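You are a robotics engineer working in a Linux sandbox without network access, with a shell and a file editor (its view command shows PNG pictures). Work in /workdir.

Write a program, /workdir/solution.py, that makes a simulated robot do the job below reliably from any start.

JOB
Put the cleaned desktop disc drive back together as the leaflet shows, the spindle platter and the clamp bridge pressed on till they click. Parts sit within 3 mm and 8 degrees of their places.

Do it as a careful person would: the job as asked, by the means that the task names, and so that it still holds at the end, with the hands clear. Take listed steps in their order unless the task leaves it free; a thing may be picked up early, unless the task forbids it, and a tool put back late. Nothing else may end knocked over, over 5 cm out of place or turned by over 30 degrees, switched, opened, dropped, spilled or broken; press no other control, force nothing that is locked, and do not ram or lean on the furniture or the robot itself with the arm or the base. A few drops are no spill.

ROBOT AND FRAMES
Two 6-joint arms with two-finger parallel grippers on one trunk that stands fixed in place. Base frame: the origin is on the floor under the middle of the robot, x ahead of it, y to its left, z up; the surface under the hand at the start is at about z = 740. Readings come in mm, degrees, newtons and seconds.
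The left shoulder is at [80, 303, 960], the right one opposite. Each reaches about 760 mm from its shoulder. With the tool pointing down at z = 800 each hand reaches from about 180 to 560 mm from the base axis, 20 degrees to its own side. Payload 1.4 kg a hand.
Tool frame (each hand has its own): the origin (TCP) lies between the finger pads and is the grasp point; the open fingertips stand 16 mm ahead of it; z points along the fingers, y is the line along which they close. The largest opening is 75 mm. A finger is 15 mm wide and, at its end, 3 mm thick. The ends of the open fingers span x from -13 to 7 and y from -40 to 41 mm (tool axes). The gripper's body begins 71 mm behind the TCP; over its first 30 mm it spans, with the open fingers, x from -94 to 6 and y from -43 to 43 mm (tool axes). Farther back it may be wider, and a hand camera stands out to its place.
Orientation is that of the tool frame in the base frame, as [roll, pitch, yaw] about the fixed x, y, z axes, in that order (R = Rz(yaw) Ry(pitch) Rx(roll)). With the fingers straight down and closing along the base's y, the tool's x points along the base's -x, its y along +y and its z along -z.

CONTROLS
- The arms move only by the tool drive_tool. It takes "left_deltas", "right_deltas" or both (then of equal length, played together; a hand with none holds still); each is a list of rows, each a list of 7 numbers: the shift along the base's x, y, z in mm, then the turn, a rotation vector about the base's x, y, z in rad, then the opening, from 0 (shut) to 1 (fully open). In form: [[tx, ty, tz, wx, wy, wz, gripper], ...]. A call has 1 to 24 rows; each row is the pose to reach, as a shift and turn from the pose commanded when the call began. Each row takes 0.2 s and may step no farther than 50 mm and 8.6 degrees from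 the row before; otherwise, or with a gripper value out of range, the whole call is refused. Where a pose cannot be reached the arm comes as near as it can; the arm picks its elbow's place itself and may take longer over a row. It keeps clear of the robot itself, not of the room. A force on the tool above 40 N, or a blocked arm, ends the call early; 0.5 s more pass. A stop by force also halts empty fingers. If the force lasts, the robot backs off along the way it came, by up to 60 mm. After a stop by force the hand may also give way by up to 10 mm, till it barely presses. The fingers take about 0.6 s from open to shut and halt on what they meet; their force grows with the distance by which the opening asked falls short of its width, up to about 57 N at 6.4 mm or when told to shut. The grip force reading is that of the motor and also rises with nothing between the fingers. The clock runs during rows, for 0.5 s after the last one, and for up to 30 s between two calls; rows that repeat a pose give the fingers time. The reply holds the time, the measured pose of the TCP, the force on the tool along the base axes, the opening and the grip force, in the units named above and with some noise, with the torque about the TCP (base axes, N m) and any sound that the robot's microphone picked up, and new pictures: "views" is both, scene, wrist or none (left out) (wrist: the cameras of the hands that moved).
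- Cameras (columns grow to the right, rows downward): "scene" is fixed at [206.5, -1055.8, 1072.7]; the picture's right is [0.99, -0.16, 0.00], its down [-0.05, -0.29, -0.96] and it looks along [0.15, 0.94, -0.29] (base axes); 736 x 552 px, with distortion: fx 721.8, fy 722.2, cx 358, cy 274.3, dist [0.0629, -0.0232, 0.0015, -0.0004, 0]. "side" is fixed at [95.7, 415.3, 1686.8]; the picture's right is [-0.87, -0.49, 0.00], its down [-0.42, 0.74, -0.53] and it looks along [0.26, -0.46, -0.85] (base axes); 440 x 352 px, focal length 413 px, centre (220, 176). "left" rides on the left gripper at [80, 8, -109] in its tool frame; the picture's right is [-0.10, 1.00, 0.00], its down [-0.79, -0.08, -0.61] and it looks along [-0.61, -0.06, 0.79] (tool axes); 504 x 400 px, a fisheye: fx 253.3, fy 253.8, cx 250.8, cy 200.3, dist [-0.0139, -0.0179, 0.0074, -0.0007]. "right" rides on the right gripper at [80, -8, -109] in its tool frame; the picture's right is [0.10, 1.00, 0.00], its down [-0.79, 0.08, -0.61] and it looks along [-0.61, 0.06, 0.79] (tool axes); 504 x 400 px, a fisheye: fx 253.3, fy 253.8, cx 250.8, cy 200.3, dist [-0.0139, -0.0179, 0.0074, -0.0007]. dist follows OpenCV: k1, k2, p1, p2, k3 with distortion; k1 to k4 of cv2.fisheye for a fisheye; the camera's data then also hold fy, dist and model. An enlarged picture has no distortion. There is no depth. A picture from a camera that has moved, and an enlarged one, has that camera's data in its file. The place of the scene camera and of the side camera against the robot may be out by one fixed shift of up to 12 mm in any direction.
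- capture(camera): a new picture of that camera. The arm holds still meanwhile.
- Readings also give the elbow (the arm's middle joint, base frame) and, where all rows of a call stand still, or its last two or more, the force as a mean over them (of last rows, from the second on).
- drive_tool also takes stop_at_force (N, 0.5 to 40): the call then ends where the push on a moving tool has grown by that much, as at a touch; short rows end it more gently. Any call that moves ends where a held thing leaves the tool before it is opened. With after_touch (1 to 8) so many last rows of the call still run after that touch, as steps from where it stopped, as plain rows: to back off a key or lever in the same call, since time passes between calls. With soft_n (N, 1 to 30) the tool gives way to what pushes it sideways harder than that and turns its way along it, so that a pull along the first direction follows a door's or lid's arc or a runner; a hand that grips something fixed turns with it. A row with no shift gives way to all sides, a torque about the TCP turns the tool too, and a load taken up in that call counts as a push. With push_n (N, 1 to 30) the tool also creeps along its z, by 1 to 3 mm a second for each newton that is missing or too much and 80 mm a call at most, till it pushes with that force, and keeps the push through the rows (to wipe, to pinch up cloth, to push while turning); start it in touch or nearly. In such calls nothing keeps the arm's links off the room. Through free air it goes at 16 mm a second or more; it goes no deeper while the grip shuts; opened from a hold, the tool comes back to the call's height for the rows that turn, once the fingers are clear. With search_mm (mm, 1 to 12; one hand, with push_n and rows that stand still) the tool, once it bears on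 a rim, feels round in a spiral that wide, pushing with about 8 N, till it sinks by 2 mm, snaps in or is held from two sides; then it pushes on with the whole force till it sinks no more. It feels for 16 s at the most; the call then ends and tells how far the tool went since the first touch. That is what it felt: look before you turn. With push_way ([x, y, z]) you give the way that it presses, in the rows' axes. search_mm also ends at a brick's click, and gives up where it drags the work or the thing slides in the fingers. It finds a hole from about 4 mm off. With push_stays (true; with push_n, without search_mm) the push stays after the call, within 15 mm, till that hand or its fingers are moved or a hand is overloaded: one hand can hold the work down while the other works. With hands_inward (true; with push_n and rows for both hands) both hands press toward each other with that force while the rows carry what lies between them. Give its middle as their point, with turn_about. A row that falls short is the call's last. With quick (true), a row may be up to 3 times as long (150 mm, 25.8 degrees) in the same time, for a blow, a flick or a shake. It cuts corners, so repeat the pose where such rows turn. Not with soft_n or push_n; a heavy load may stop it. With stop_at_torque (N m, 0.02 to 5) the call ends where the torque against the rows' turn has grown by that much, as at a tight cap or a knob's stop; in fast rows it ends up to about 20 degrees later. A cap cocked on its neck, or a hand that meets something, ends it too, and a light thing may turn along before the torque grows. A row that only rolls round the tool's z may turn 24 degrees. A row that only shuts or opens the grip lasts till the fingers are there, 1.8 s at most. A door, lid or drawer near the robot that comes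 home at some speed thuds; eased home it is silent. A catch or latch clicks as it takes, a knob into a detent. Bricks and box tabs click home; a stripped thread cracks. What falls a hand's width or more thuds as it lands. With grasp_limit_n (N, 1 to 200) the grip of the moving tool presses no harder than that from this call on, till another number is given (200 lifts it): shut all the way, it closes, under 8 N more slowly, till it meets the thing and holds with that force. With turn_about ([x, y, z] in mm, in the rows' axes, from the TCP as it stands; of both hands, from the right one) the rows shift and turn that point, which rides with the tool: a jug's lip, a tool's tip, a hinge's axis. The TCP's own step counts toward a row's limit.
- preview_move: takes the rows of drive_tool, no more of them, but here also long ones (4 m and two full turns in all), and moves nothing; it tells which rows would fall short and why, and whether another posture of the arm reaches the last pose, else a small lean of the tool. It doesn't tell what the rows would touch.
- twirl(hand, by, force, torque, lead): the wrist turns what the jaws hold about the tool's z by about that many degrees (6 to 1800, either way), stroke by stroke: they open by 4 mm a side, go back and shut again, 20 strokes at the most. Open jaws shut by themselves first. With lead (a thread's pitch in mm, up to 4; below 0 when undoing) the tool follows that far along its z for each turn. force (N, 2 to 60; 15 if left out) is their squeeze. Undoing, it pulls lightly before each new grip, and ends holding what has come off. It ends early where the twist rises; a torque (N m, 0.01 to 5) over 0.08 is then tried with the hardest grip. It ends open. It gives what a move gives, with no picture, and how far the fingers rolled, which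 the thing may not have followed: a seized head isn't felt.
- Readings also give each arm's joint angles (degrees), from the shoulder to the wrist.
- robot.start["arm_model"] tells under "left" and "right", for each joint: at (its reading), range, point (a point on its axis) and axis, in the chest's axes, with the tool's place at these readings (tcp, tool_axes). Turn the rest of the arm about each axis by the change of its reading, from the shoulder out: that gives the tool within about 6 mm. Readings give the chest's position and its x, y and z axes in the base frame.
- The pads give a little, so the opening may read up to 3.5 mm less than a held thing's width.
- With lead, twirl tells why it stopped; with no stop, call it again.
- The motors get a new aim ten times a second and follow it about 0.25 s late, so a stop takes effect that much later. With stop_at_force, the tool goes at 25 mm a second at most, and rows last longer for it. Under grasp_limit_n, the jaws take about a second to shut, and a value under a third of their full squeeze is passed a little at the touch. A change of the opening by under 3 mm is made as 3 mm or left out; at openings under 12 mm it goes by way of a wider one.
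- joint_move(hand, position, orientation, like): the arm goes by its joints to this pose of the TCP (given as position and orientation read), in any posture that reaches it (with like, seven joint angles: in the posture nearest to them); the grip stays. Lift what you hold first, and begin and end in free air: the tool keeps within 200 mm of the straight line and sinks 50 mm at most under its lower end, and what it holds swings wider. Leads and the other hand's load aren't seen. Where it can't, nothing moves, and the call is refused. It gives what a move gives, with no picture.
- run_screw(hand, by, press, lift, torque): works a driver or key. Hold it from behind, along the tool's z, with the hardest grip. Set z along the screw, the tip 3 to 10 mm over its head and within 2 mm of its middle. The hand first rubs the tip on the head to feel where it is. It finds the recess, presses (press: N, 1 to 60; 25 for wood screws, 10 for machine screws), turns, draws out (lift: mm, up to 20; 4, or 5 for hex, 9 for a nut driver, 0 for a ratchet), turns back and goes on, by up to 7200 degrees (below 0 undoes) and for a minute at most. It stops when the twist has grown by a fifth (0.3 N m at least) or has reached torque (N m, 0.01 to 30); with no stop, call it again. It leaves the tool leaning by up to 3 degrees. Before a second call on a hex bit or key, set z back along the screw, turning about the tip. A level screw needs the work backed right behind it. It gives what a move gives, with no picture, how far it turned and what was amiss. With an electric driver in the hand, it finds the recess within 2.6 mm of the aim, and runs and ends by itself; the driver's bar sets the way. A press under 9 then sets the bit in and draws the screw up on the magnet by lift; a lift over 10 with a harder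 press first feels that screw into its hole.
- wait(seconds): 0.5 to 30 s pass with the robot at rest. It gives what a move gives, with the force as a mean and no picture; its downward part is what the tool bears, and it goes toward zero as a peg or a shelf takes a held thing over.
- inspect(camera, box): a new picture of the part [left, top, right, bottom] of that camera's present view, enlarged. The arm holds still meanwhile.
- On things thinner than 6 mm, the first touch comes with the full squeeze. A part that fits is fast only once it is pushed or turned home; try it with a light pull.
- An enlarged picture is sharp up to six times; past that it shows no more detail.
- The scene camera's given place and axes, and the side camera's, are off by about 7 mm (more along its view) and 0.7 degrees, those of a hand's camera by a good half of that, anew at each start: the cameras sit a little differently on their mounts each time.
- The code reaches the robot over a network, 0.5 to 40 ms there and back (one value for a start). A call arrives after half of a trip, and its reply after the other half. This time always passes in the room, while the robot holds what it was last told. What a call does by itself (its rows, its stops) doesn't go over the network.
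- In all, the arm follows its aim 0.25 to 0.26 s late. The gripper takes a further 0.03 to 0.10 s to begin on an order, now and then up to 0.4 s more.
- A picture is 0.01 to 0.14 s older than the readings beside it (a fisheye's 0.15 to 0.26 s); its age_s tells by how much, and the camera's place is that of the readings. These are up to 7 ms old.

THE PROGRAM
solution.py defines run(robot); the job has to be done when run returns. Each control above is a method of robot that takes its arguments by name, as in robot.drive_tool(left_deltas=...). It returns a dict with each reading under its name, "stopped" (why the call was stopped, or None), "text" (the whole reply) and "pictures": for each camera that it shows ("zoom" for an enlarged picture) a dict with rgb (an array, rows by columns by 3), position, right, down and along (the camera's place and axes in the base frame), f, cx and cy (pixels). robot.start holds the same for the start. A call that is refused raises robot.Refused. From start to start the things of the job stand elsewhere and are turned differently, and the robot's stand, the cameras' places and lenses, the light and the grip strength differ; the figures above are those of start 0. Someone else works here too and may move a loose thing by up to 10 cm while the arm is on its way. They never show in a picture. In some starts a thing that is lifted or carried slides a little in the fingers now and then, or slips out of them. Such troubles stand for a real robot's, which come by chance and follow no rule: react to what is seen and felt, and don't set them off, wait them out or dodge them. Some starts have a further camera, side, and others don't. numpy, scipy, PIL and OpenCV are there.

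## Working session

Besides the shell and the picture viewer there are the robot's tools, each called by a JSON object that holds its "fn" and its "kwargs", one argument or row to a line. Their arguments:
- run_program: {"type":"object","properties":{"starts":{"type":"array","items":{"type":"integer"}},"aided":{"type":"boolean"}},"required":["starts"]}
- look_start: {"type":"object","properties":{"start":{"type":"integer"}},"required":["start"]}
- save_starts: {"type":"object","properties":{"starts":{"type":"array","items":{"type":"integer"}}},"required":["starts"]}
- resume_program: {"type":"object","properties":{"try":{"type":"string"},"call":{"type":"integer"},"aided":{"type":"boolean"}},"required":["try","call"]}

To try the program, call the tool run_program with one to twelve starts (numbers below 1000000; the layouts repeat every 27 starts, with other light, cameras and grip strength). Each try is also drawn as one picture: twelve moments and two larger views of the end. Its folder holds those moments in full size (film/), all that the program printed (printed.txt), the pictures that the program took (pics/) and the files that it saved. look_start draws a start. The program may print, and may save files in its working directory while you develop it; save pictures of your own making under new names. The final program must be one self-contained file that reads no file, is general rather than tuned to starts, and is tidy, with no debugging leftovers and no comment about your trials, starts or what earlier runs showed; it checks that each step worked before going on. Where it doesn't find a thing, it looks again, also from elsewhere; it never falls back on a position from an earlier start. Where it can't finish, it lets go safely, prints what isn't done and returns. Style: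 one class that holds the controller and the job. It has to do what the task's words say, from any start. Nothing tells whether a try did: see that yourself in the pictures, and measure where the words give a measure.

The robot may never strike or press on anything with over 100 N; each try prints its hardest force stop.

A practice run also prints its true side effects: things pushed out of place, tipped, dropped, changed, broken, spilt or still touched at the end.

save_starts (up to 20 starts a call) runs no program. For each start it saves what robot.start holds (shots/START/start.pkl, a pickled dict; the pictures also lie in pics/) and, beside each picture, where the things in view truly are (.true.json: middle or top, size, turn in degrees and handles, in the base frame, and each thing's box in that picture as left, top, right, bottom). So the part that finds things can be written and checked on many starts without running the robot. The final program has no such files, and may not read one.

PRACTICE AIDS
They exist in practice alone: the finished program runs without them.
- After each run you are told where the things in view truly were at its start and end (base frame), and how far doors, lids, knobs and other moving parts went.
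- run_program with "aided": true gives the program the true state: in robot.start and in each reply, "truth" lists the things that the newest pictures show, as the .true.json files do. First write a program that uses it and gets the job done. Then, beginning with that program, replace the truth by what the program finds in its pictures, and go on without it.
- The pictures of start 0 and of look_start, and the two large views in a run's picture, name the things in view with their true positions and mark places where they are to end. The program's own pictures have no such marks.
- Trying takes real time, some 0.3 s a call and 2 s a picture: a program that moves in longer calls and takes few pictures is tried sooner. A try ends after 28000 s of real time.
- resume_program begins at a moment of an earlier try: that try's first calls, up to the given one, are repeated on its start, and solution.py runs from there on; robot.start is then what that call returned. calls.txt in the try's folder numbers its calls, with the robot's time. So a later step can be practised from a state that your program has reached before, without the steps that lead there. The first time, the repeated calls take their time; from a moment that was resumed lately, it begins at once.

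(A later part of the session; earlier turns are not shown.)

```bash
cd /workdir; cat src/a_geom.py src/b_parts.py
```

```text
import contextlib
import functools
import itertools
from types import SimpleNamespace as Record

import cv2
import numpy as np
from scipy import ndimage
from scipy.linalg import block_diag
from scipy.spatial.transform import Rotation


# ---------------------------------------------------------------- rigid poses

def rotation(vector):
    return cv2.Rodrigues(np.asarray(vector, float))[0]


def rotation_vector(matrix):
    if np.trace(matrix) > 2.999:
        skew = matrix - matrix.T
        return np.array([skew[2, 1], skew[0, 2], skew[1, 0]]) / 2
    return Rotation.from_matrix(matrix).as_rotvec()


def pose(position=(0, 0, 0), axes=None, yaw=0.0):
    """4x4 pose from a position and either its axes or a yaw in degrees."""
    matrix = np.eye(4)
    matrix[:3, :3] = rotation([0, 0, np.radians(yaw)]) if axes is None else axes
    matrix[:3, 3] = position
    return matrix


def inverse(matrix):
    return pose(-matrix[:3, :3].T @ matrix[:3, 3], matrix[:3, :3].T)


def apply(matrix, points):
    return np.asarray(points, float) @ matrix[:3, :3].T + matrix[:3, 3]


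def nudged(matrix, step):
    """The pose shifted and turned by a 6-vector given in its own axes."""
    return matrix @ pose(step[:3], rotation(step[3:]))


def step_between(first, second):
    relative = inverse(first) @ second
    return np.r_[relative[:3, 3], rotation_vector(relative[:3, :3])]


def shifted(matrix, shift):
    return pose(matrix[:3, 3] + shift, matrix[:3, :3])


def yaw_of(matrix):
    return np.degrees(np.arctan2(matrix[1, 0], matrix[0, 0]))


def tilt_of(matrix):
    return np.degrees(np.arccos(np.clip(matrix[2, 2], -1, 1)))


def unit(vectors):
    return vectors / (np.linalg.norm(vectors, axis=-1, keepdims=True) + 1e-12)


def spread(shift, turn):
    """Pose covariance from standard deviations in mm and degrees."""
    return np.diag(np.r_[np.ones(3) * shift, np.ones(3) * np.radians(turn)] ** 2)


# ---------------------------------------------------------------- solid models

BLOCK_EDGES = np.array([(0, 1), (1, 2), (2, 3), (3, 0), (4, 5), (5, 6), (6, 7), (7, 4),
                        (0, 4), (1, 5), (2, 6), (3, 7)])
BLOCK_FACES = np.array([(0, 3, 2), (4, 5, 6), (0, 1, 5), (1, 2, 6), (2, 3, 7), (3, 0, 4)])


def block(x, y, z, colour, top_x=None, top_y=None, frame=np.eye(4), edges=True):
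    """A box, tapered where its top face has a span of its own."""
    def face(xs, ys, height):
        (x0, x1), (y0, y1) = sorted(xs), sorted(ys)
        return [(x0, y0, height), (x1, y0, height), (x1, y1, height), (x0, y1, height)]
    corners = face(x, y, z[0]) + face(top_x or x, top_y or y, z[1])
    return Record(corners=apply(frame, corners), colour=colour, edges=edges)


def cone(centre, z, radius, colour, top=None, edges=True):
    """An upright cylinder, or a cone where its top has a radius of its own."""
    shape = (*centre, *z, radius, radius if top is None else top)
    return Record(shape=shape, colour=colour, edges=edges)


def disc(centre, z, radius, colour):
    """A painted circle or the mouth of a hole."""
    return cone(centre, (z - 0.02, z + 0.02), radius, colour)


def model(*solids, grain=0.0, window=None):
    """Solids made ready for ray casting.

    grain: the pitch of any teeth on their edges; window: the corners of a cut through the round ones.
    """
    blocks = [s for s in solids if hasattr(s, 'corners')]
    cones = [s for s in solids if hasattr(s, 'shape')]
    corners = np.array([s.corners for s in blocks]).reshape(-1, 8, 3)
    a, b, c = (corners[:, BLOCK_FACES[:, i]] for i in range(3))
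    normals = unit(np.cross(b - a, c - b))
    shapes = np.array([s.shape for s in cones], float).reshape(-1, 6)
    points = [corners.reshape(-1, 3)]
    for x, y, z0, z1, r0, r1 in shapes:
        points.append([(x + r * np.cos(t), y + r * np.sin(t), z)
                       for z, r in ((z0, r0), (z1, r1)) for t in np.arange(12) * np.pi / 6])
    points = np.vstack(points)
    low, high = points.min(0), points.max(0)
    return Record(
        normals=normals, offsets=(normals * a).sum(-1), shapes=shapes, points=points, grain=grain, window=window,
        stretch=np.eye(3), shrink=np.eye(3), vagueness=0.04 + 0.04 * grain,
        colours=np.array([s.colour for s in blocks + cones], float),
        segments=corners[[s.edges for s in blocks]][:, BLOCK_EDGES].reshape(-1, 2, 3),
        outlined=shapes[[s.edges for s in cones]], low=low, high=high, centre=(low + high) / 2,
        radius=np.linalg.norm(points - (low + high) / 2, axis=1).max())


def cast_on_model(body, origin, rays):
    """Distance, solid and surface normal where unit rays first meet a model."""
    origin, rays = body.shrink @ origin, rays @ body.shrink.T
    index, distances = np.arange(len(rays)), []
    with np.errstate(divide='ignore', invalid='ignore'):
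        if len(body.normals):
            slope = (body.normals.reshape(-1, 3) @ rays.T).reshape(-1, 6, len(rays))
            reach = (body.offsets - body.normals @ origin)[:, :, None] / slope
            entry = np.where(slope < 0, reach, -np.inf)
            enter, leave = entry.max(1), np.where(slope >= 0, reach, np.inf).min(1)
            distances.append(np.where((enter < leave) & (enter > 0), enter, np.inf))
        if len(body.shapes):
            x, y, z0, z1, r0, r1 = body.shapes.T[:, :, None]
            taper = (r1 - r0) / (z1 - z0)
            ox, oy, radius = origin[0] - x, origin[1] - y, r0 + taper * (origin[2] - z0)
            a = rays[:, 0] ** 2 + rays[:, 1] ** 2 - (taper * rays[:, 2]) ** 2
            b = ox * rays[:, 0] + oy * rays[:, 1] - radius * taper * rays[:, 2]
            c = ox ** 2 + oy ** 2 - radius ** 2
            ta, tb = (z0 - origin[2]) / rays[:, 2], (z1 - origin[2]) / rays[:, 2]
            near, far = np.minimum(ta, tb), np.maximum(ta, tb)
            on_cap = (a * near + 2 * b) * near + c <= 0
            side = (-b - np.sqrt(b * b - a * c)) / a
            hit = np.where(on_cap, near, np.where((side > near) & (side < far), side, np.inf))
            if body.window:
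                spots = origin[:2] + hit[..., None] * rays[:, :2]
                hit[((spots > body.window[0]) & (spots < body.window[1])).all(2)] = np.inf
            distances.append(np.where(hit > 0, hit, np.inf))
    distances = np.vstack(distances)
    solid = distances.argmin(0)
    distance = distances[solid, index]
    normals = np.zeros((len(rays), 3))
    on_block = (solid < len(body.normals)) & np.isfinite(distance)
    if on_block.any():
        k = solid[on_block]
        normals[on_block] = body.normals[k, entry[k, :, index[on_block]].argmax(1)]
    on_cone = (solid >= len(body.normals)) & np.isfinite(distance)
    if on_cone.any():
        k = solid[on_cone] - len(body.normals)
        outward = unit((origin + rays[on_cone] * distance[on_cone, None])[:, :2] - body.shapes[k, :2])
        normals[on_cone] = np.where(on_cap[k, index[on_cone], None],
                                    -np.sign(rays[on_cone, 2:]) * [0, 0, 1],
                                    unit(np.c_[outward, -taper[k, 0]]))
    return distance, solid, normals


def cast(scene, rays):
    """Distance, log colour and owner seen along rays; scene = [(model, pose in the camera)]."""
    distance = np.full(len(rays), np.inf)
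    colour = np.tile(np.array(TABLE_BLUE, float), (len(rays), 1))
    owner = np.full(len(rays), -1)
    for number, (body, place) in enumerate(scene):
        centre = apply(place, body.centre)
        near = np.flatnonzero(centre @ centre - (rays @ centre) ** 2 < (body.radius + 1) ** 2)
        if len(near):
            found, solid, normals = cast_on_model(body, inverse(place)[:3, 3], rays[near] @ place[:3, :3])
            front = found < distance[near]
            shade = 0.6 + 0.4 * np.abs(normals[front, 2:])
            distance[near[front]] = found[front]
            colour[near[front]] = body.colours[solid[front]] * shade
            owner[near[front]] = number
    return distance, np.log(colour + DARK_LEVEL), owner


def outline(body, eye, spacing):
    """Points and tangents on every edge and silhouette line of a model seen from eye."""
    eye, segments, points, tangents = body.shrink @ eye, [body.segments], [], []
    for x, y, z0, z1, r0, r1 in body.outlined:
        for z, r in ((z1, r1), (z0, r0))[:1 + (z1 - z0 > 0.1)]:
            count = int(max(2 * np.pi * r / spacing, 4 * r ** 0.5))
            angle = (np.arange(count) + 0.5) * 2 * np.pi / max(count, 1)
            points.append(np.c_[x + r * np.cos(angle), y + r * np.sin(angle), np.full(count, z)])
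            tangents.append(np.c_[-np.sin(angle), np.cos(angle), np.zeros(count)])
        ratio = (r0 + (r1 - r0) / (z1 - z0) * (eye[2] - z0)) / (np.hypot(eye[0] - x, eye[1] - y) + 1e-9)
        if z1 - z0 > 0.5 and abs(ratio) < 1:
            for angle in np.arctan2(eye[1] - y, eye[0] - x) + np.arccos(ratio) * np.array([-1, 1]):
                segments.append([[(x + r * np.cos(angle), y + r * np.sin(angle), z)
                                  for z, r in ((z0, r0), (z1, r1))]])
    segments = np.vstack(segments)
    run = segments[:, 1] - segments[:, 0]
    counts = np.floor(np.linalg.norm(run, axis=1) / spacing + 0.63).astype(int)
    which = np.repeat(np.arange(len(run)), counts)
    along = (np.arange(len(which)) - np.repeat(np.cumsum(counts) - counts, counts) + 0.5) / counts[which]
    points.append(segments[which, 0] + run[which] * along[:, None])
    tangents.append(unit(run[which]))
    return np.vstack(points) @ body.stretch.T, np.vstack(tangents) @ body.stretch.T


# ---------------------------------------------------------------- the drive's parts
# Lengths are in mm. Each model stands on its origin; the chassis has its gears towards -y.

TABLE_Z = 740.0
TABLE_BLUE, PINK = (85, 120, 150), (165, 100, 112)
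BLACK, DARK, HOLE = (42, 42, 43), (56, 56, 57), (40, 52, 64)
GREY, STEEL, WHITE, BEIGE = (105, 110, 114), (150, 153, 156), (200, 204, 195), (172, 172, 152)
RED, ORANGE, YELLOW, GOLD = (175, 50, 48), (195, 105, 35), (195, 165, 40), (175, 140, 60)
GREEN, BLUE, LENS = (45, 105, 62), (35, 75, 150), (70, 150, 205)

POSTS = [(x, y) for y in (62, -22) for x in (-38, 38)]
GEARS = {'yellow gear': (24, 14, YELLOW), 'red gear': (-2, 10, RED), 'white gear': (-32, 18, WHITE)}
GEAR_ROW, SPINDLE_ROW = -58.1, -8


def dim(colour, share):
    return tuple(share * np.array(colour))


def pin(centre, foot, shoulder, tip, radius, colour):
    return [cone(centre, (foot, shoulder), radius, colour),
            cone(centre, (shoulder, tip), radius, colour, top=0.3 * radius)]


def chassis_model():
    solids = [block((-73, 73), (-85, 85), (0.6, 3), STEEL),
              block((-58.2, 58.2), (-85, -82.2), (3, 25.6), BLACK),
              block((-73, 73), (82, 85), (3, 30.7), BLACK),
              block((-73, 73), (82, 85), (30.7, 33.6), BLACK, top_y=(84.8, 85))]
    for side in (-1, 1):
        solids.append(block((side * 58.2, side * 73), (-85, 82), (3, 26.4), BLACK))
        for span, top in (((-76.1, -62.1), 33.7), ((-28.1, 12), 36.6), ((60, 76), 33.7)):
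            solids += [block((side * 65.1, side * 73), span, (26.4, top - 3.5), BLACK),
                       block((side * 65.1, side * 73), span, (top - 3.5, top), BLACK,
                             top_x=(side * 66.8, side * 73))]
        solids += pin((side * 69.5, SPINDLE_ROW), 36.6, 40.6, 43.8, 1.7, STEEL)
        solids.append(block((side * 12, side * 24), (-8, 46), (3, 3.3), DARK))
        solids += pin((side * 20, 40), 3.3, 7.6, 11.4, 1.7, BLACK)
    for post in POSTS:
        solids += [cone(post, (3, 3.6), 5.45, BLACK)] + pin(post, 3.6, 16.4, 21.3, 2.5, BLACK)
    for x, radius, colour in GEARS.values():
        centre = (x, GEAR_ROW)
        solids += [disc(centre, 3.02, 0.91 * radius, colour), cone(centre, (3, 3.6), 4.9, BLACK)]
        solids += pin(centre, 3.6, 17.7, 21.8, 2.0, GREY)
    return model(*solids)


def board_model():
    solids = [block((-26.8, 26.8), (-29.8, 29.8), (0, 1.6), GREEN), block((-13, 13), (-8, 6), (1.6, 8), WHITE),
              block((-9, 9), (14.1, 24.9), (1.6, 3), BLACK), block((-8, 8), (-26, -12), (1.6, 3), BLACK)]
    for x in (-20, 20):
        solids += [disc((x, 20), 1.8, 4.5, WHITE), disc((x, 20), 1.83, 2.3, HOLE)]
    return model(*solids)


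def damper_model():
    return model(cone((0, 0), (0.2, 3.1), 6.5, BLUE), cone((0, 0), (3.1, 5.9), 5.5, BLUE, edges=False),
                 cone((0, 0), (5.9, 8.7), 6.5, BLUE), disc((0, 0), 9, 2.93, dim(BLUE, 0.3)))


def gear_model(radius, colour):
    teeth = np.add(dim(colour, 0.5), dim(TABLE_BLUE, 0.4))
    return model(cone((0, 0), (0, 5), radius + 1.55, teeth), disc((0, 0), 5, radius + 0.1, colour),
                 cone((0, 0), (5, 14.7), 6.5, colour), disc((0, 0), 15, 2.35, dim(colour, 0.25)), grain=3.3)


def deck_model():
    solids = [block((-47.8, 47.8), (-50.8, 50.8), (0.6, 1.2), STEEL),
              cone((0, -27), (1.2, 8.75), 13, dim(STEEL, 0.75)), *pin((0, -27), 8.75, 14.3, 16.2, 1.5, STEEL),
              block((-14, 14), (-4, 40), (1.2, 1.4), DARK),
              block((-22, 22), (-7.9, -5), (1.2, 6.55), BLACK), block((-22, 22), (41.1, 44), (1.2, 6.55), BLACK)]
    solids += [disc((x, y - 19), 1.2, 3.26, HOLE) for x, y in POSTS]
    solids += [block((x - 1.4, x + 1.4), (-5, 41.1), (3, 5.6), STEEL, edges=False) for x in (-17, 17)]
    return model(*solids)


def platter_model():
    return model(cone((0, 0), (0, 7), 14, dim(BLACK, 0.8), edges=False), disc((0, 0), 0.1, 14, dim(BLACK, 0.8)),
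                 disc((0, 0), 7.2, 13.64, dim(GREY, 0.8)), disc((0, 0), 7.25, 10.45, BLACK),
                 cone((0, 0), (8.4, 11), 7.33, GOLD, top=5))


def pickup_model():
    return model(block((-22, 22), (-11, 11), (3.6, 8.6), GREY),
                 block((-13.5, 13.5), (-10.9, 10.9), (0, 3.6), GREY, top_x=(-15, 15), edges=False),
                 block((-7.05, 7.05), (-7.05, 7.05), (8.6, 9.55), BLACK), disc((0, 0), 9.7, 2.83, LENS),
                 block((11.1, 21.7), (-9.1, 9.1), (8.6, 9.1), ORANGE))


def loader_model():
    plate, (left, right), (front, rear) = (7.4, 13), (-25.8, 25.8), (-29.35, 68.05)
    rings = [disc((0, -3.5), 13 + 0.03 * layer, radius, dim(BEIGE, shade))
             for layer, (radius, shade) in enumerate([(61.4, 0.7), (60.5, 0.93), (41.1, 0.75), (40.5, 0.93)])]
    return model(block((-63.85, 63.85), (-84.35, -81.05), (0.8, 18.9), BEIGE),
                 block((left, right), (-81.05, front), plate, BEIGE), block((left, right), (rear, 85), plate, BEIGE),
                 block((-64, left), (-81.05, 85), plate, BEIGE), block((right, 64), (-81.05, 85), plate, BEIGE),
                 *rings, window=((left, front), (right, rear)))


def bridge_model():
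    solids = [block((-73, 73), (-20, 20), (1.2, 1.5), STEEL), disc((0, 0), 1.5, 13.95, dim(PINK, 0.8))]
    for side in (-1, 1):
        solids += [block((-61.9, 61.9), (side * 18.55, side * 20), (1.5, 7.25), STEEL),
                   disc((side * 69.45, 0), 1.5, 2.4, HOLE)]
    return model(*solids)


def clamp_model():
    return model(cone((0, 0), (0, 3.6), 11, GREY, top=13, edges=False), cone((0, 0), (3.6, 11.1), 16.5, ORANGE),
                 cone((0, 0), (11.1, 12.1), 16.5, ORANGE, top=15.7), disc((0, 0), 12.1, 6, dim(STEEL, 0.85)))


def gripper_model(opening):
    """The fingers and their carriage in the tool's frame."""
    solids = [block((-94, 6.5), (-43, 43), (-101, -56), DARK, edges=False)]
    sections = [(16, -5.7, 2.9), (-10, -24.4, 7.4), (-30, -38.8, 15.4), (-56, -94, 22)]
    for side, ((z1, x1, t1), (z0, x0, t0)) in itertools.product((-1, 1), zip(sections, sections[1:])):
        inner = side * opening / 2
        solids.append(block((x0, 6.5), (inner, inner + side * t0), (z0, z1), DARK,
                            top_x=(x1, 6.5), top_y=(inner, inner + side * t1), edges=z0 > -50))
    return model(*solids)


def grip(point, across, width, cost=0.0):
    """Where the fingertips reach down to, the yaw of their closing line and the width they meet."""
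    return Record(point=np.array(point, float), across=across, width=width, cost=cost)


def kind(name, body, grips, seats, entry=0, turns=(0,), squeeze=200, rest=0, slant=0.3, base='chassis',
         clicks=False, match=0.7):
    """A kind of part.

    seats: its places on the base part; entry: the height over a seat at which it is still free;
    turns: the yaws at which it looks the same, None if round; rest: the height of its pad, if any;
    slant: how far from level it may lie; squeeze: the force in N that it is gripped with, at most.
    """
    return Record(name=name, body=body, grips=grips, seats=[pose(seat) for seat in seats], entry=entry,
                  turns=turns, squeeze=squeeze, soft=squeeze < 8, rest=rest, slant=slant, base=base, clicks=clicks, match=match,
                  lie=spread((0, 0, 5 if rest else 0.3), (slant, slant, 0)))


def drive_parts():
    """The chassis and then the kinds of part in the leaflet's order."""
    walls = [grip((x, y, 11), 0, 14.8, cost=abs(y) / 60) for x in (-65.6, 65.6) for y in (-42, 0, 36)]
    walls += [grip((0, y, 11), 90, 3, cost=1.0) for y in (-83.6, 83.5)]
    motor = [grip((0, -27, 2.4), across, 26, cost=0.3 * bool(across)) for across in (0, 25, -25, 50, -50)]
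    frame = [grip((x, 18, 2.4), 90, 52, cost=0.5 + abs(x) / 50) for x in (0, -14, 14)]
    strips = [grip((x, y, 8.6), 0, 38.2, cost=0.4) for x in (-44.9, 44.9) for y in (-15, 36)]
    gears = [kind(name, gear_model(radius, colour), [grip((0, 0, 6.8), 0, 13)], [(x, GEAR_ROW, 3.6)],
                  entry=18.2, turns=None, squeeze=25, match=0.5) for name, (x, radius, colour) in GEARS.items()]
    return [
        kind('chassis', chassis_model(), walls, []),
        kind('board', board_model(), [grip((0, -1, 2.8), 0, 26), grip((0, -1, 3.6), 90, 14, cost=0.3)],
             [(0, 20, 3.3)], entry=8.1, rest=9, slant=1.5),
        kind('damper', damper_model(), [grip((0, 0, 2.5), 0, 13)], [(x, y, 3.6) for x, y in POSTS],
             entry=17.7, turns=None, squeeze=4, match=0.55),
        *gears,
        kind('deck', deck_model(), motor + frame + [grip((0, -6.5, 2.4), 0, 44, cost=0.8)],
             [(0, 19, 12.6)], entry=8.7, rest=4, slant=5),
        kind('platter', platter_model(), [grip((0, 0, 2.2), 0, 28)], [(0, -27, 9.5)],
             entry=6.7, turns=None, base='deck', clicks=True),
        kind('pickup', pickup_model(), [grip((0, 0, 2.5), 90, 22), grip((0, 0, 4.4), 0, 44, cost=0.5)],
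             [(0, 18.2, 2.1)], entry=4, base='deck'),
        kind('loader', loader_model(), [grip((0, -56.85, 8.6), 90, 55), grip((0, 76.5, 8.6), 90, 17, cost=0.6), *strips],
             [(0, -4.3, 19.3)], entry=10.5, rest=7, slant=1.5),
        kind('bridge', bridge_model(), [grip((x, 0, 1.5), 90, 40, cost=abs(x) / 25) for x in (0, -25, 25)],
             [(0, SPINDLE_ROW, 36.6)], entry=7.2, turns=(0, 180), rest=9, slant=1.5, clicks=True),
        kind('clamp', clamp_model(), [grip((0, 0, 5.5), 0, 33)], [(0, 0, -2.1)],
             entry=6, turns=None, base='bridge'),
    ]
```

```bash
cd /workdir; cat src/c_fit.py src/d_arm.py
```

```text
# ---------------------------------------------------------------- fitting models to pictures

DARK_LEVEL = 12
COLOUR_METRIC = 2.5 * np.eye(3) - 2.0 / 3


def view_of(picture):
    """An enlarged picture, which has no distortion, made ready for fitting."""
    image = picture['rgb'].astype(np.float32)
    return Record(image=image, smooth=cv2.GaussianBlur(image, (0, 0), 0.7), f=picture['f'],
                  centre=np.array([picture['cx'], picture['cy']]) - 0.5,
                  size=np.array(image.shape[1::-1]), slopes={})


def project(view, points):
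    return view.f * points[..., :2] / np.maximum(points[..., 2:], 1) + view.centre


def rays_through(view, pixels):
    return unit(np.c_[(pixels - view.centre) / view.f, np.ones(len(pixels))])


def pixel_normals(view, place, points, tangents):
    pixels = project(view, apply(place, points))
    along = unit(project(view, apply(place, points + 0.1 * tangents)) - pixels)
    return pixels, np.c_[-along[:, 1], along[:, 0]]


def expected_edges(view, body, place, others, blur=1.0, gap=7.0, margin=0):
    """The edges of a model that should show, with the colour step across each."""
    scale = np.linalg.norm(apply(place, body.centre)) / view.f
    points, tangents = outline(body, inverse(place)[:3, 3], gap * scale)
    pixels, normals = pixel_normals(view, place, points, tangents)
    seen = apply(place, points)
    index = np.flatnonzero(np.all((pixels > 3 - margin) & (pixels < view.size - 4 + margin), 1) & (seen[:, 2] > 20))
    pixels, normals, depth = pixels[index], normals[index], np.linalg.norm(seen[index], axis=1)
    sides = np.vstack([pixels + blur * normals, pixels - blur * normals, pixels])
    distance, colour, owner = cast([(body, place)] + others, rays_through(view, sides))
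    distance, owner, colour = distance.reshape(3, -1) - depth, owner.reshape(3, -1), colour.reshape(3, -1, 3)
    step = colour[0] - colour[1]
    slack = (0.25 + 3.5 * blur * depth / view.f) * np.where(owner[:2] == 0, 6, 2)
    shown = (distance[2] > -0.15) & (distance[:2] > -slack).all(0)
    contrast = np.linalg.norm(step @ COLOUR_METRIC, axis=1)
    keep = np.flatnonzero(shown & (contrast > 0.03))
    return Record(index=index[keep], points=points[index[keep]], tangents=tangents[index[keep]],
                  pixels=pixels[keep], normals=normals[keep], step=step[keep],
                  weight=np.clip(contrast[keep] / 0.5, 0.2, 1), spacing=gap * scale, grain=body.grain / scale)


def slopes_at(view, level):
    """Slopes of the log colour in a picture shrunk level times, padded with zeros."""
    if level not in view.slopes:
        small = cv2.resize(view.image, None, fx=1 / level, fy=1 / level, interpolation=cv2.INTER_AREA)
        small = np.log(cv2.GaussianBlur(small, (0, 0), 0.9) + DARK_LEVEL) @ COLOUR_METRIC.astype(np.float32)
        dy, dx = np.gradient(small, axis=(0, 1))
        view.slopes[level] = np.pad(np.concatenate([dx, dy], 2), ((1, 1), (1, 1), (0, 0)))
    return view.slopes[level]


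def best_shift(view, edges, pixels, reach, level):
    """Score and shift at which edges expected at these pixels agree best with the picture."""
    slopes = slopes_at(view, level)
    wanted = unit(edges.step @ COLOUR_METRIC)
    wanted = np.c_[wanted * edges.normals[:, :1], wanted * edges.normals[:, 1:]].astype(np.float32)
    steps = np.arange(-int(reach / level) - 1, int(reach / level) + 2)
    cells = np.rint((pixels + 0.5) / level + 0.5).astype(int)
    columns = np.clip(cells[:, 0, None] + steps, 0, slopes.shape[1] - 1)
    rows = np.clip(cells[:, 1, None] + steps, 0, slopes.shape[0] - 1)
    patches = slopes.reshape(-1, 6).take(rows[:, :, None] * slopes.shape[1] + columns[:, None, :], axis=0)
    agree = (patches.reshape(len(cells), -1, 6) @ wanted[:, :, None])[..., 0]
    score = edges.weight @ np.clip(agree / 0.1, -0.5, 1) / (edges.weight.sum() + 3)
    row, column = divmod(int(score.argmax()), len(steps))
    return score.max(), level * np.array([steps[column], steps[row]], float)


def edge_candidates(view, edges, pixels, normals, reach):
    """Offsets and merits of the edges that the picture shows along each normal."""
    offsets = np.arange(-reach - 2.0, reach + 2.1, 0.5)
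    along = np.c_[normals[:, 1], -normals[:, 0]]
    profile = 0
    asides = np.linspace(-1, 1, 7 if edges.grain else 3) * max(1.2, 0.43 * edges.grain)
    for aside in asides:
        grid = ((pixels + aside * along)[:, None] + offsets[:, None] * normals[:, None]).astype(np.float32)
        profile = profile + cv2.remap(view.smooth, grid, None, cv2.INTER_CUBIC, borderMode=cv2.BORDER_REPLICATE)
    profile /= len(asides)
    strength = np.linalg.norm(profile[:, 2:] - profile[:, :-2], axis=2)
    before, middle, after = strength[:, 2:-4], strength[:, 3:-3], strength[:, 4:-2]
    step = (np.log(np.maximum(profile[:, 7:-1], 0) + DARK_LEVEL)
            - np.log(np.maximum(profile[:, 1:-7], 0) + DARK_LEVEL)) @ COLOUR_METRIC
    size = np.linalg.norm(step, axis=2)
    likeness = (unit(step) * unit(edges.step @ COLOUR_METRIC)[:, None]).sum(2)
    trust = edges.weight[:, None] ** 2
    merit = size ** 2 / (size ** 2 + 0.12 ** 2) * (trust * np.clip(0.45 + 0.7 * likeness, 0, 1) + (1 - trust) * 0.8)
    merit *= (middle >= before) & (middle > after) & (middle > 1.5)
    vertex = 0.25 * (before - after) / np.minimum(before - 2 * middle + after, -1e-6)
    return offsets[4:-4] + np.clip(vertex, -0.5, 0.5), merit


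def pixel_jacobian(view, place, points, normals):
    """How far a small step of the pose moves each point along its picture normal."""
    seen = apply(place, points)
    pull = np.c_[normals, -(normals * seen[:, :2]).sum(1) / seen[:, 2]] * (view.f / seen[:, 2:])
    pull = pull @ place[:3, :3]
    return np.c_[pull, np.cross(points, pull)]


def refine(view, body, place, prior, covariance, others, reach):
    """Pull a pose onto the picture's edges; gives the pose, its information and the match."""
    stiffness = np.linalg.inv(covariance)
    for reach in [r for r in (reach, reach / 2) if r > 3.5] + [3, 2]:
        edges = expected_edges(view, body, place, others, blur=max(1.0, reach / 5))
        if len(edges.points) < 8:
            return None
        pixels, normals = edges.pixels, edges.normals
        offsets, merit = edge_candidates(view, edges, pixels, normals, reach)
        rows = np.arange(len(pixels))
        scale = view.f / np.linalg.norm(apply(place, body.centre))
        share = edges.weight * min(1.0, 60 / edges.weight.sum())
        for width in reach * np.array([0.6, 0.45, 0.35, 0.3]):
            moved = ((project(view, apply(place, edges.points)) - pixels) * normals).sum(1)
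            miss = offsets - moved[:, None]
            belief = merit * np.exp(-0.5 * (miss / width) ** 2)
            chosen = belief.argmax(1)
            miss, belief = miss[rows, chosen], belief[rows, chosen]
            weight = share * belief / (belief + 0.25) / (0.3 ** 2 + (0.07 * scale) ** 2 + (0.4 * width) ** 2)
            jacobian = pixel_jacobian(view, place, edges.points, normals)
            information = jacobian.T @ (jacobian * weight[:, None])
            pull = jacobian.T @ (weight * miss)
            step = np.linalg.solve(information + stiffness, pull + stiffness @ step_between(place, prior))
            place = nudged(place, step)
    found = merit[rows, chosen] * np.exp(-0.5 * (miss / (0.9 + 0.08 * scale)) ** 2)
    middle = edges.points.mean(0)
    sight = np.r_[middle - inverse(place)[:3, 3], 0, 0, 0]
    vague = body.vagueness + 0.25 / scale
    scatter = np.cov(edges.points.T)
    turns = vague ** 2 * np.linalg.inv((np.trace(scatter) + 0.1) * np.eye(3) - scatter) * 2 / 3
    bias = adjoint(pose(middle)) @ (spread(0.1, 0.15) + block_diag(np.zeros((3, 3)), turns)) @ adjoint(pose(middle)).T
    bias += np.outer(sight, sight) * vague ** 2 / np.trace(scatter)
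    return Record(place=place, bias=bias, information=information, pull=pull - information @ step, edges=edges,
                  match=edges.weight @ np.minimum(found / 0.6, 1) / edges.weight.sum(),
                  support=edges.weight.sum(), miss=miss, weight=weight, normals=normals)


def rough_fits(view, body, prior, covariance, others):
    """Scored poses from a coarse search over the ways in which the prior may be wrong."""
    points = outline(body, inverse(prior)[:3, 3], body.radius / 10)[0]
    seen = apply(prior, points)
    points = points[(np.abs(project(view, seen) / view.size - 0.5) < 0.6).all(1) & (seen[:, 2] > 30)]
    if len(points) < 4:
        return []
    values, vectors = np.linalg.eigh(covariance)
    root = vectors * np.sqrt(np.maximum(values, 0))
    motion = np.stack([pixel_jacobian(view, prior, points, np.tile(axis, (len(points), 1))) @ root
                       for axis in np.eye(2)], 1)
    slide = motion.mean(0)
    _, warps, ways = np.linalg.svd((motion - slide).reshape(-1, 6) / np.sqrt(len(points)), full_matrices=False)
    reach = 3 * np.linalg.norm(slide, 2)
    size = np.linalg.norm(project(view, apply(prior, points)).std(0))
    if reach < 4 and warps[0] < 1.5:
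        return [Record(score=0, start=prior, reach=4)]
    for level in range(1, 9):
        counts = np.minimum(np.rint(0.8 * warps[:3] / level), 3).astype(int)
        if (reach < 13 * level and np.prod(2 * counts + 1) <= 9) or size < 9 * (level + 1):
            break
    reach = min(reach, 24 * level)
    edges = expected_edges(view, body, prior, others, 1.2 * level, max(5.0, size / 6), reach / 2)
    if len(edges.points) < 8:
        return []
    starts = []
    for guess in itertools.product(*(range(-n, n + 1) for n in counts)):
        guess = np.array(guess) * 2.5 * level / warps[:3]
        if guess @ guess < 9:
            place = nudged(prior, root @ (guess @ ways[:3]))
            pixels = project(view, apply(place, edges.points))
            middle = (pixels - edges.pixels).mean(0)
            score, shift = best_shift(view, edges, pixels - middle, reach, level)
            start = shifted(place, np.r_[shift - middle, 0] * apply(place, edges.points)[:, 2].mean() / view.f)
            starts.append(Record(score=score - 0.004 * guess @ guess, start=start,
                                 reach=np.clip(2.5 * level + 1, 4, 14)))
    return sorted(starts, key=lambda start: -start.score)[:2]


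def fit(view, body, prior, covariance, others=()):
    """Find a model near a prior pose in the camera's frame; after a poor match, search again more finely."""
    def fits_from(place, share):
        starts = rough_fits(view, body, place, share * covariance, others)
        fits = [refine(view, body, start.start, prior, covariance, others, start.reach)
                for start in starts if start.score >= starts[0].score - 0.07]
        return [each for each in fits if each]

    others = list(others)
    best = max(fits_from(prior, 1), key=lambda each: each.match, default=None)
    if best and 0.3 < best.match < 0.72:
        best = max([best, *fits_from(prior, 0.1), *fits_from(best.place, 0.1)], key=lambda each: each.match)
    return best


# ---------------------------------------------------------------- arms

JOINTS = [0, 1, 3, 4, 5, 6]
# An arm's unknown errors: joint zeros, joint gains, sag, its base, play at the tool, the camera's mount.
ZEROS, GAINS, SAG, BASE, PLAY, MOUNT = (slice(a, b) for a, b in zip((0, 6, 12, 15, 21, 27), (6, 12, 15, 21, 27, 33)))
ARM_DOUBTS = np.r_[np.radians([0.8, 1.0, 1.0, 3.5, 2.5, 4.5]), np.radians([0.9] * 6), np.radians([0.5] * 3),
                   [5, 4, 4], np.radians([0.2] * 3), [1.5] * 3, np.radians([0.35] * 3), [4.5] * 3, np.radians([0.5] * 3)]
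MIDDLE_POSTURE = np.radians([0, 40, 75, 55, 90, 0])
# Friction keeps a motor short of its aim by a share of the move, up to a limit; a link trails its motor by the slack.
LAG_SHARE, LAG_LIMIT = np.array([0.6, 0.83, 0.35, 0.2, 0.85, 0.8]), np.radians([0.2, 0.49, 0.2, 0.13, 0.22, 0.2])
STIFFNESS = np.array([75e3, 75e3, 68e3, 10e3, 10e3, 10e3])
SLACK = np.radians([0.147, 0, 0, 0, 0.045, 0])


def turns_about(axis, angles):
    """A stack of poses that turn about the x, y or z axis (0, 1, 2)."""
    poses = np.tile(np.eye(4), (*np.shape(angles), 1, 1))
    i, j = (axis + 1) % 3, (axis + 2) % 3
    poses[..., i, i] = poses[..., j, j] = np.cos(angles)
    poses[..., j, i], poses[..., i, j] = np.sin(angles), -np.sin(angles)
    return poses


def links_of(description, chest):
    """Link lengths and joint limits from the robot's description of an arm."""
    base, shoulder, elbow, wrist, swing, roll = np.array(description['point'])[JOINTS] + chest
    at, axis = np.radians(description['at'])[JOINTS], np.array(description['axis'][5])
    centre = swing + axis * ((roll - swing) @ axis)
    forearm = wrist - elbow
    return Record(base=np.r_[base[:2], shoulder[2]], shoulder=np.linalg.norm((shoulder - base)[:2]),
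                  upper=np.linalg.norm(elbow - shoulder), fore=np.linalg.norm(forearm),
                  bend=at[1] + at[2] - np.arccos(unit(forearm)[2]), wrist=np.linalg.norm(centre - wrist),
                  hand=np.array(description['tool_axes']) @ (description['tcp'] + chest - centre),
                  limits=np.radians(description['range'])[JOINTS])


def link_spans(links, joints):
    """The outward and upward spans of the upper arm, the forearm and the wrist."""
    slopes = np.cumsum(joints[..., 1:4], -1) - [0, links.bend, 0]
    lengths = [links.upper, links.fore, links.wrist]
    return np.sin(slopes) * lengths, np.cos(slopes) * lengths


def forward(links, joints):
    """Tool poses for joint angles, one or a stack of them."""
    out, up = link_spans(links, joints)
    tool = (turns_about(1, joints[..., 1:4].sum(-1)) @ turns_about(0, np.pi / 2 - joints[..., 4])
            @ turns_about(2, -joints[..., 5]))
    tool[..., 0, 3], tool[..., 2, 3] = links.shoulder + out.sum(-1), up.sum(-1)
    return pose(links.base) @ turns_about(2, -joints[..., 0]) @ tool @ pose(links.hand)


def backward(links, tools):
    """Joint angles that come nearest to tool poses, and the reach in mm that is left over."""
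    wrist = pose(-links.base) @ tools @ pose(-links.hand)
    swing = -np.arctan2(wrist[..., 1, 3], wrist[..., 0, 3])
    wrist = turns_about(2, swing) @ wrist
    pitch = np.arctan2(wrist[..., 0, 2], wrist[..., 2, 2]) % (2 * np.pi)
    out = wrist[..., 0, 3] - links.shoulder - links.wrist * np.sin(pitch)
    up = wrist[..., 2, 3] - links.wrist * np.cos(pitch)
    span = np.hypot(out, up)
    fold = np.arccos(np.clip((span ** 2 - links.upper ** 2 - links.fore ** 2) / (2 * links.upper * links.fore), -1, 1))
    lift = np.arctan2(out, up) - np.arctan2(links.fore * np.sin(fold), links.upper + links.fore * np.cos(fold))
    joints = np.stack([swing, lift, fold + links.bend, pitch - lift - fold - links.bend,
                       np.arccos(np.clip(-wrist[..., 1, 2], -1, 1)),
                       -np.arctan2(wrist[..., 1, 0], wrist[..., 1, 1])], -1)
    return joints, links.upper + links.fore - span


def first_doubt(links, joints):
    """The covariance of an arm's errors: they turn the tool by degrees, yet hardly shift it where it starts."""
    mix = np.diag(ARM_DOUBTS)
    swings = forward(links, joints + np.diag(ARM_DOUBTS[ZEROS]) / 100) - forward(links, joints)
    mix[BASE][:3, ZEROS] = -100 * swings[:, :3, 3].T
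    return mix @ mix.T


def joint_errors(arm, joints, errors):
    levers = np.cumsum(link_spans(arm.links, joints)[0][..., ::-1], -1)[..., ::-1] / 400
    offsets = errors[ZEROS] + errors[GAINS] * (joints - MIDDLE_POSTURE)
    offsets[..., 1:4] += errors[SAG] * levers
    return offsets


def base_error(arm, errors):
    return nudged(pose(arm.links.base), errors[BASE]) @ pose(-arm.links.base)


def tool_at(arm, joints, errors=None):
    """Where the tool truly is at these joint readings."""
    errors = arm.errors if errors is None else errors
    tool = forward(arm.links, joints + joint_errors(arm, joints, errors))
    return nudged(base_error(arm, errors) @ tool, errors[PLAY])


def joints_for(arm, tools):
    """The joint readings at which the tool truly has these poses, and the reach left over."""
    true, spare = backward(arm.links, nudged(inverse(base_error(arm, arm.errors)) @ tools, -arm.errors[PLAY]))
    joints = true - joint_errors(arm, true, arm.errors)
    joints = true - joint_errors(arm, joints, arm.errors)
    return joints, np.minimum(spare, span_left(arm.links, joints))


def aims_along(arm, path):
    """The motor angles that take the links along a path, and the aims that take the motors there."""
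    def strokes(angles, now):
        return angles - np.vstack([now, now, now, now, angles])[:len(angles)]

    motors = path + SLACK * np.tanh(strokes(path, arm.joints) / np.radians(0.04))
    moves, lag = strokes(motors, arm.motors), 0
    for _ in range(12):
        lag = LAG_LIMIT * np.tanh(LAG_SHARE * (moves + lag) / LAG_LIMIT)
    return motors, motors + lag


def follow(arm, motors):
    """Take note of new motor angles and of the slack that they take up."""
    arm.motors, arm.joints = motors, np.clip(arm.joints, motors - SLACK, motors + SLACK)


def joint_travel(first, second):
    return np.degrees(np.abs(first - second)) @ [1, 1, 1, 0.5, 0.4, 0.4]


def span_left(links, joints):
    fold = np.maximum(joints[..., 2] - links.bend, 0)
    return links.upper + links.fore - np.hypot(links.upper + links.fore * np.cos(fold), links.fore * np.sin(fold))


def posture_cost(arm, tools):
    """How awkward these tool poses are for an arm; infinite where it cannot hold them."""
    joints, spare = joints_for(arm, tools)
    both = np.stack([joints, joints + joint_errors(arm, joints, arm.errors)])
    margin = np.degrees(np.minimum(both - arm.links.limits[:, 0], arm.links.limits[:, 1] - both)).min(0)
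    margin[..., 2] = np.inf
    across = -arm.side * tools[..., 1, 3]
    cost = ((np.maximum(0, 1 - margin / 20) ** 2).sum(-1) * 2 + np.maximum(0, 1 - spare / 35) ** 2 * 2
            + 0.15 * joints[..., 5] ** 2 + 1.0 * (joints[..., 4] - np.pi / 2) ** 2
            + np.maximum(0, across / 100) ** 2 * 0.5)
    return np.where((margin.min(-1) > 4) & (spare > 3) & (across < 170), cost, np.inf)


def fisheye_pixels(lens, points):
    across = np.hypot(points[:, 0], points[:, 1]) + 1e-9
    angle = np.minimum(np.arctan2(across, points[:, 2]), 1.4)
    bent = angle * np.polyval([*lens['dist'][::-1], 1], angle ** 2)
    return points[:, :2] * (bent / across)[:, None] * [lens['f'], lens['fy']] + [lens['cx'], lens['cy']]


def fisheye_rays(lens, step):
    """The directions of a coarse grid of a wide picture's pixels."""
    rows, columns = np.mgrid[step / 2:len(lens['rgb']):step, step / 2:len(lens['rgb'][0]):step]
    x, y = (columns - lens['cx']) / lens['f'], (rows - lens['cy']) / lens['fy']
    bent = np.hypot(x, y) + 1e-9
    angle = bent / np.polyval([*lens['dist'][::-1], 1], bent ** 2)
    return np.dstack([x / bent * np.sin(angle), y / bent * np.sin(angle), np.cos(angle)])


def camera_place(picture):
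    axes = np.c_[picture['right'], picture['down'], picture['along']]
    return pose(picture['position'], Rotation.from_matrix(axes).as_matrix())


def read_tool(reply, hand):
    axes = Rotation.from_euler('xyz', reply[hand + '_orientation'], degrees=True).as_matrix()
    return pose(reply[hand + '_position'], axes)


def adjoint(matrix):
    """Turns a small step given in a pose's own axes into the same step in the outer frame."""
    axes = matrix[:3, :3]
    return np.block([[axes, np.cross(matrix[:3, 3], axes.T).T], [np.zeros((3, 3)), axes]])
```

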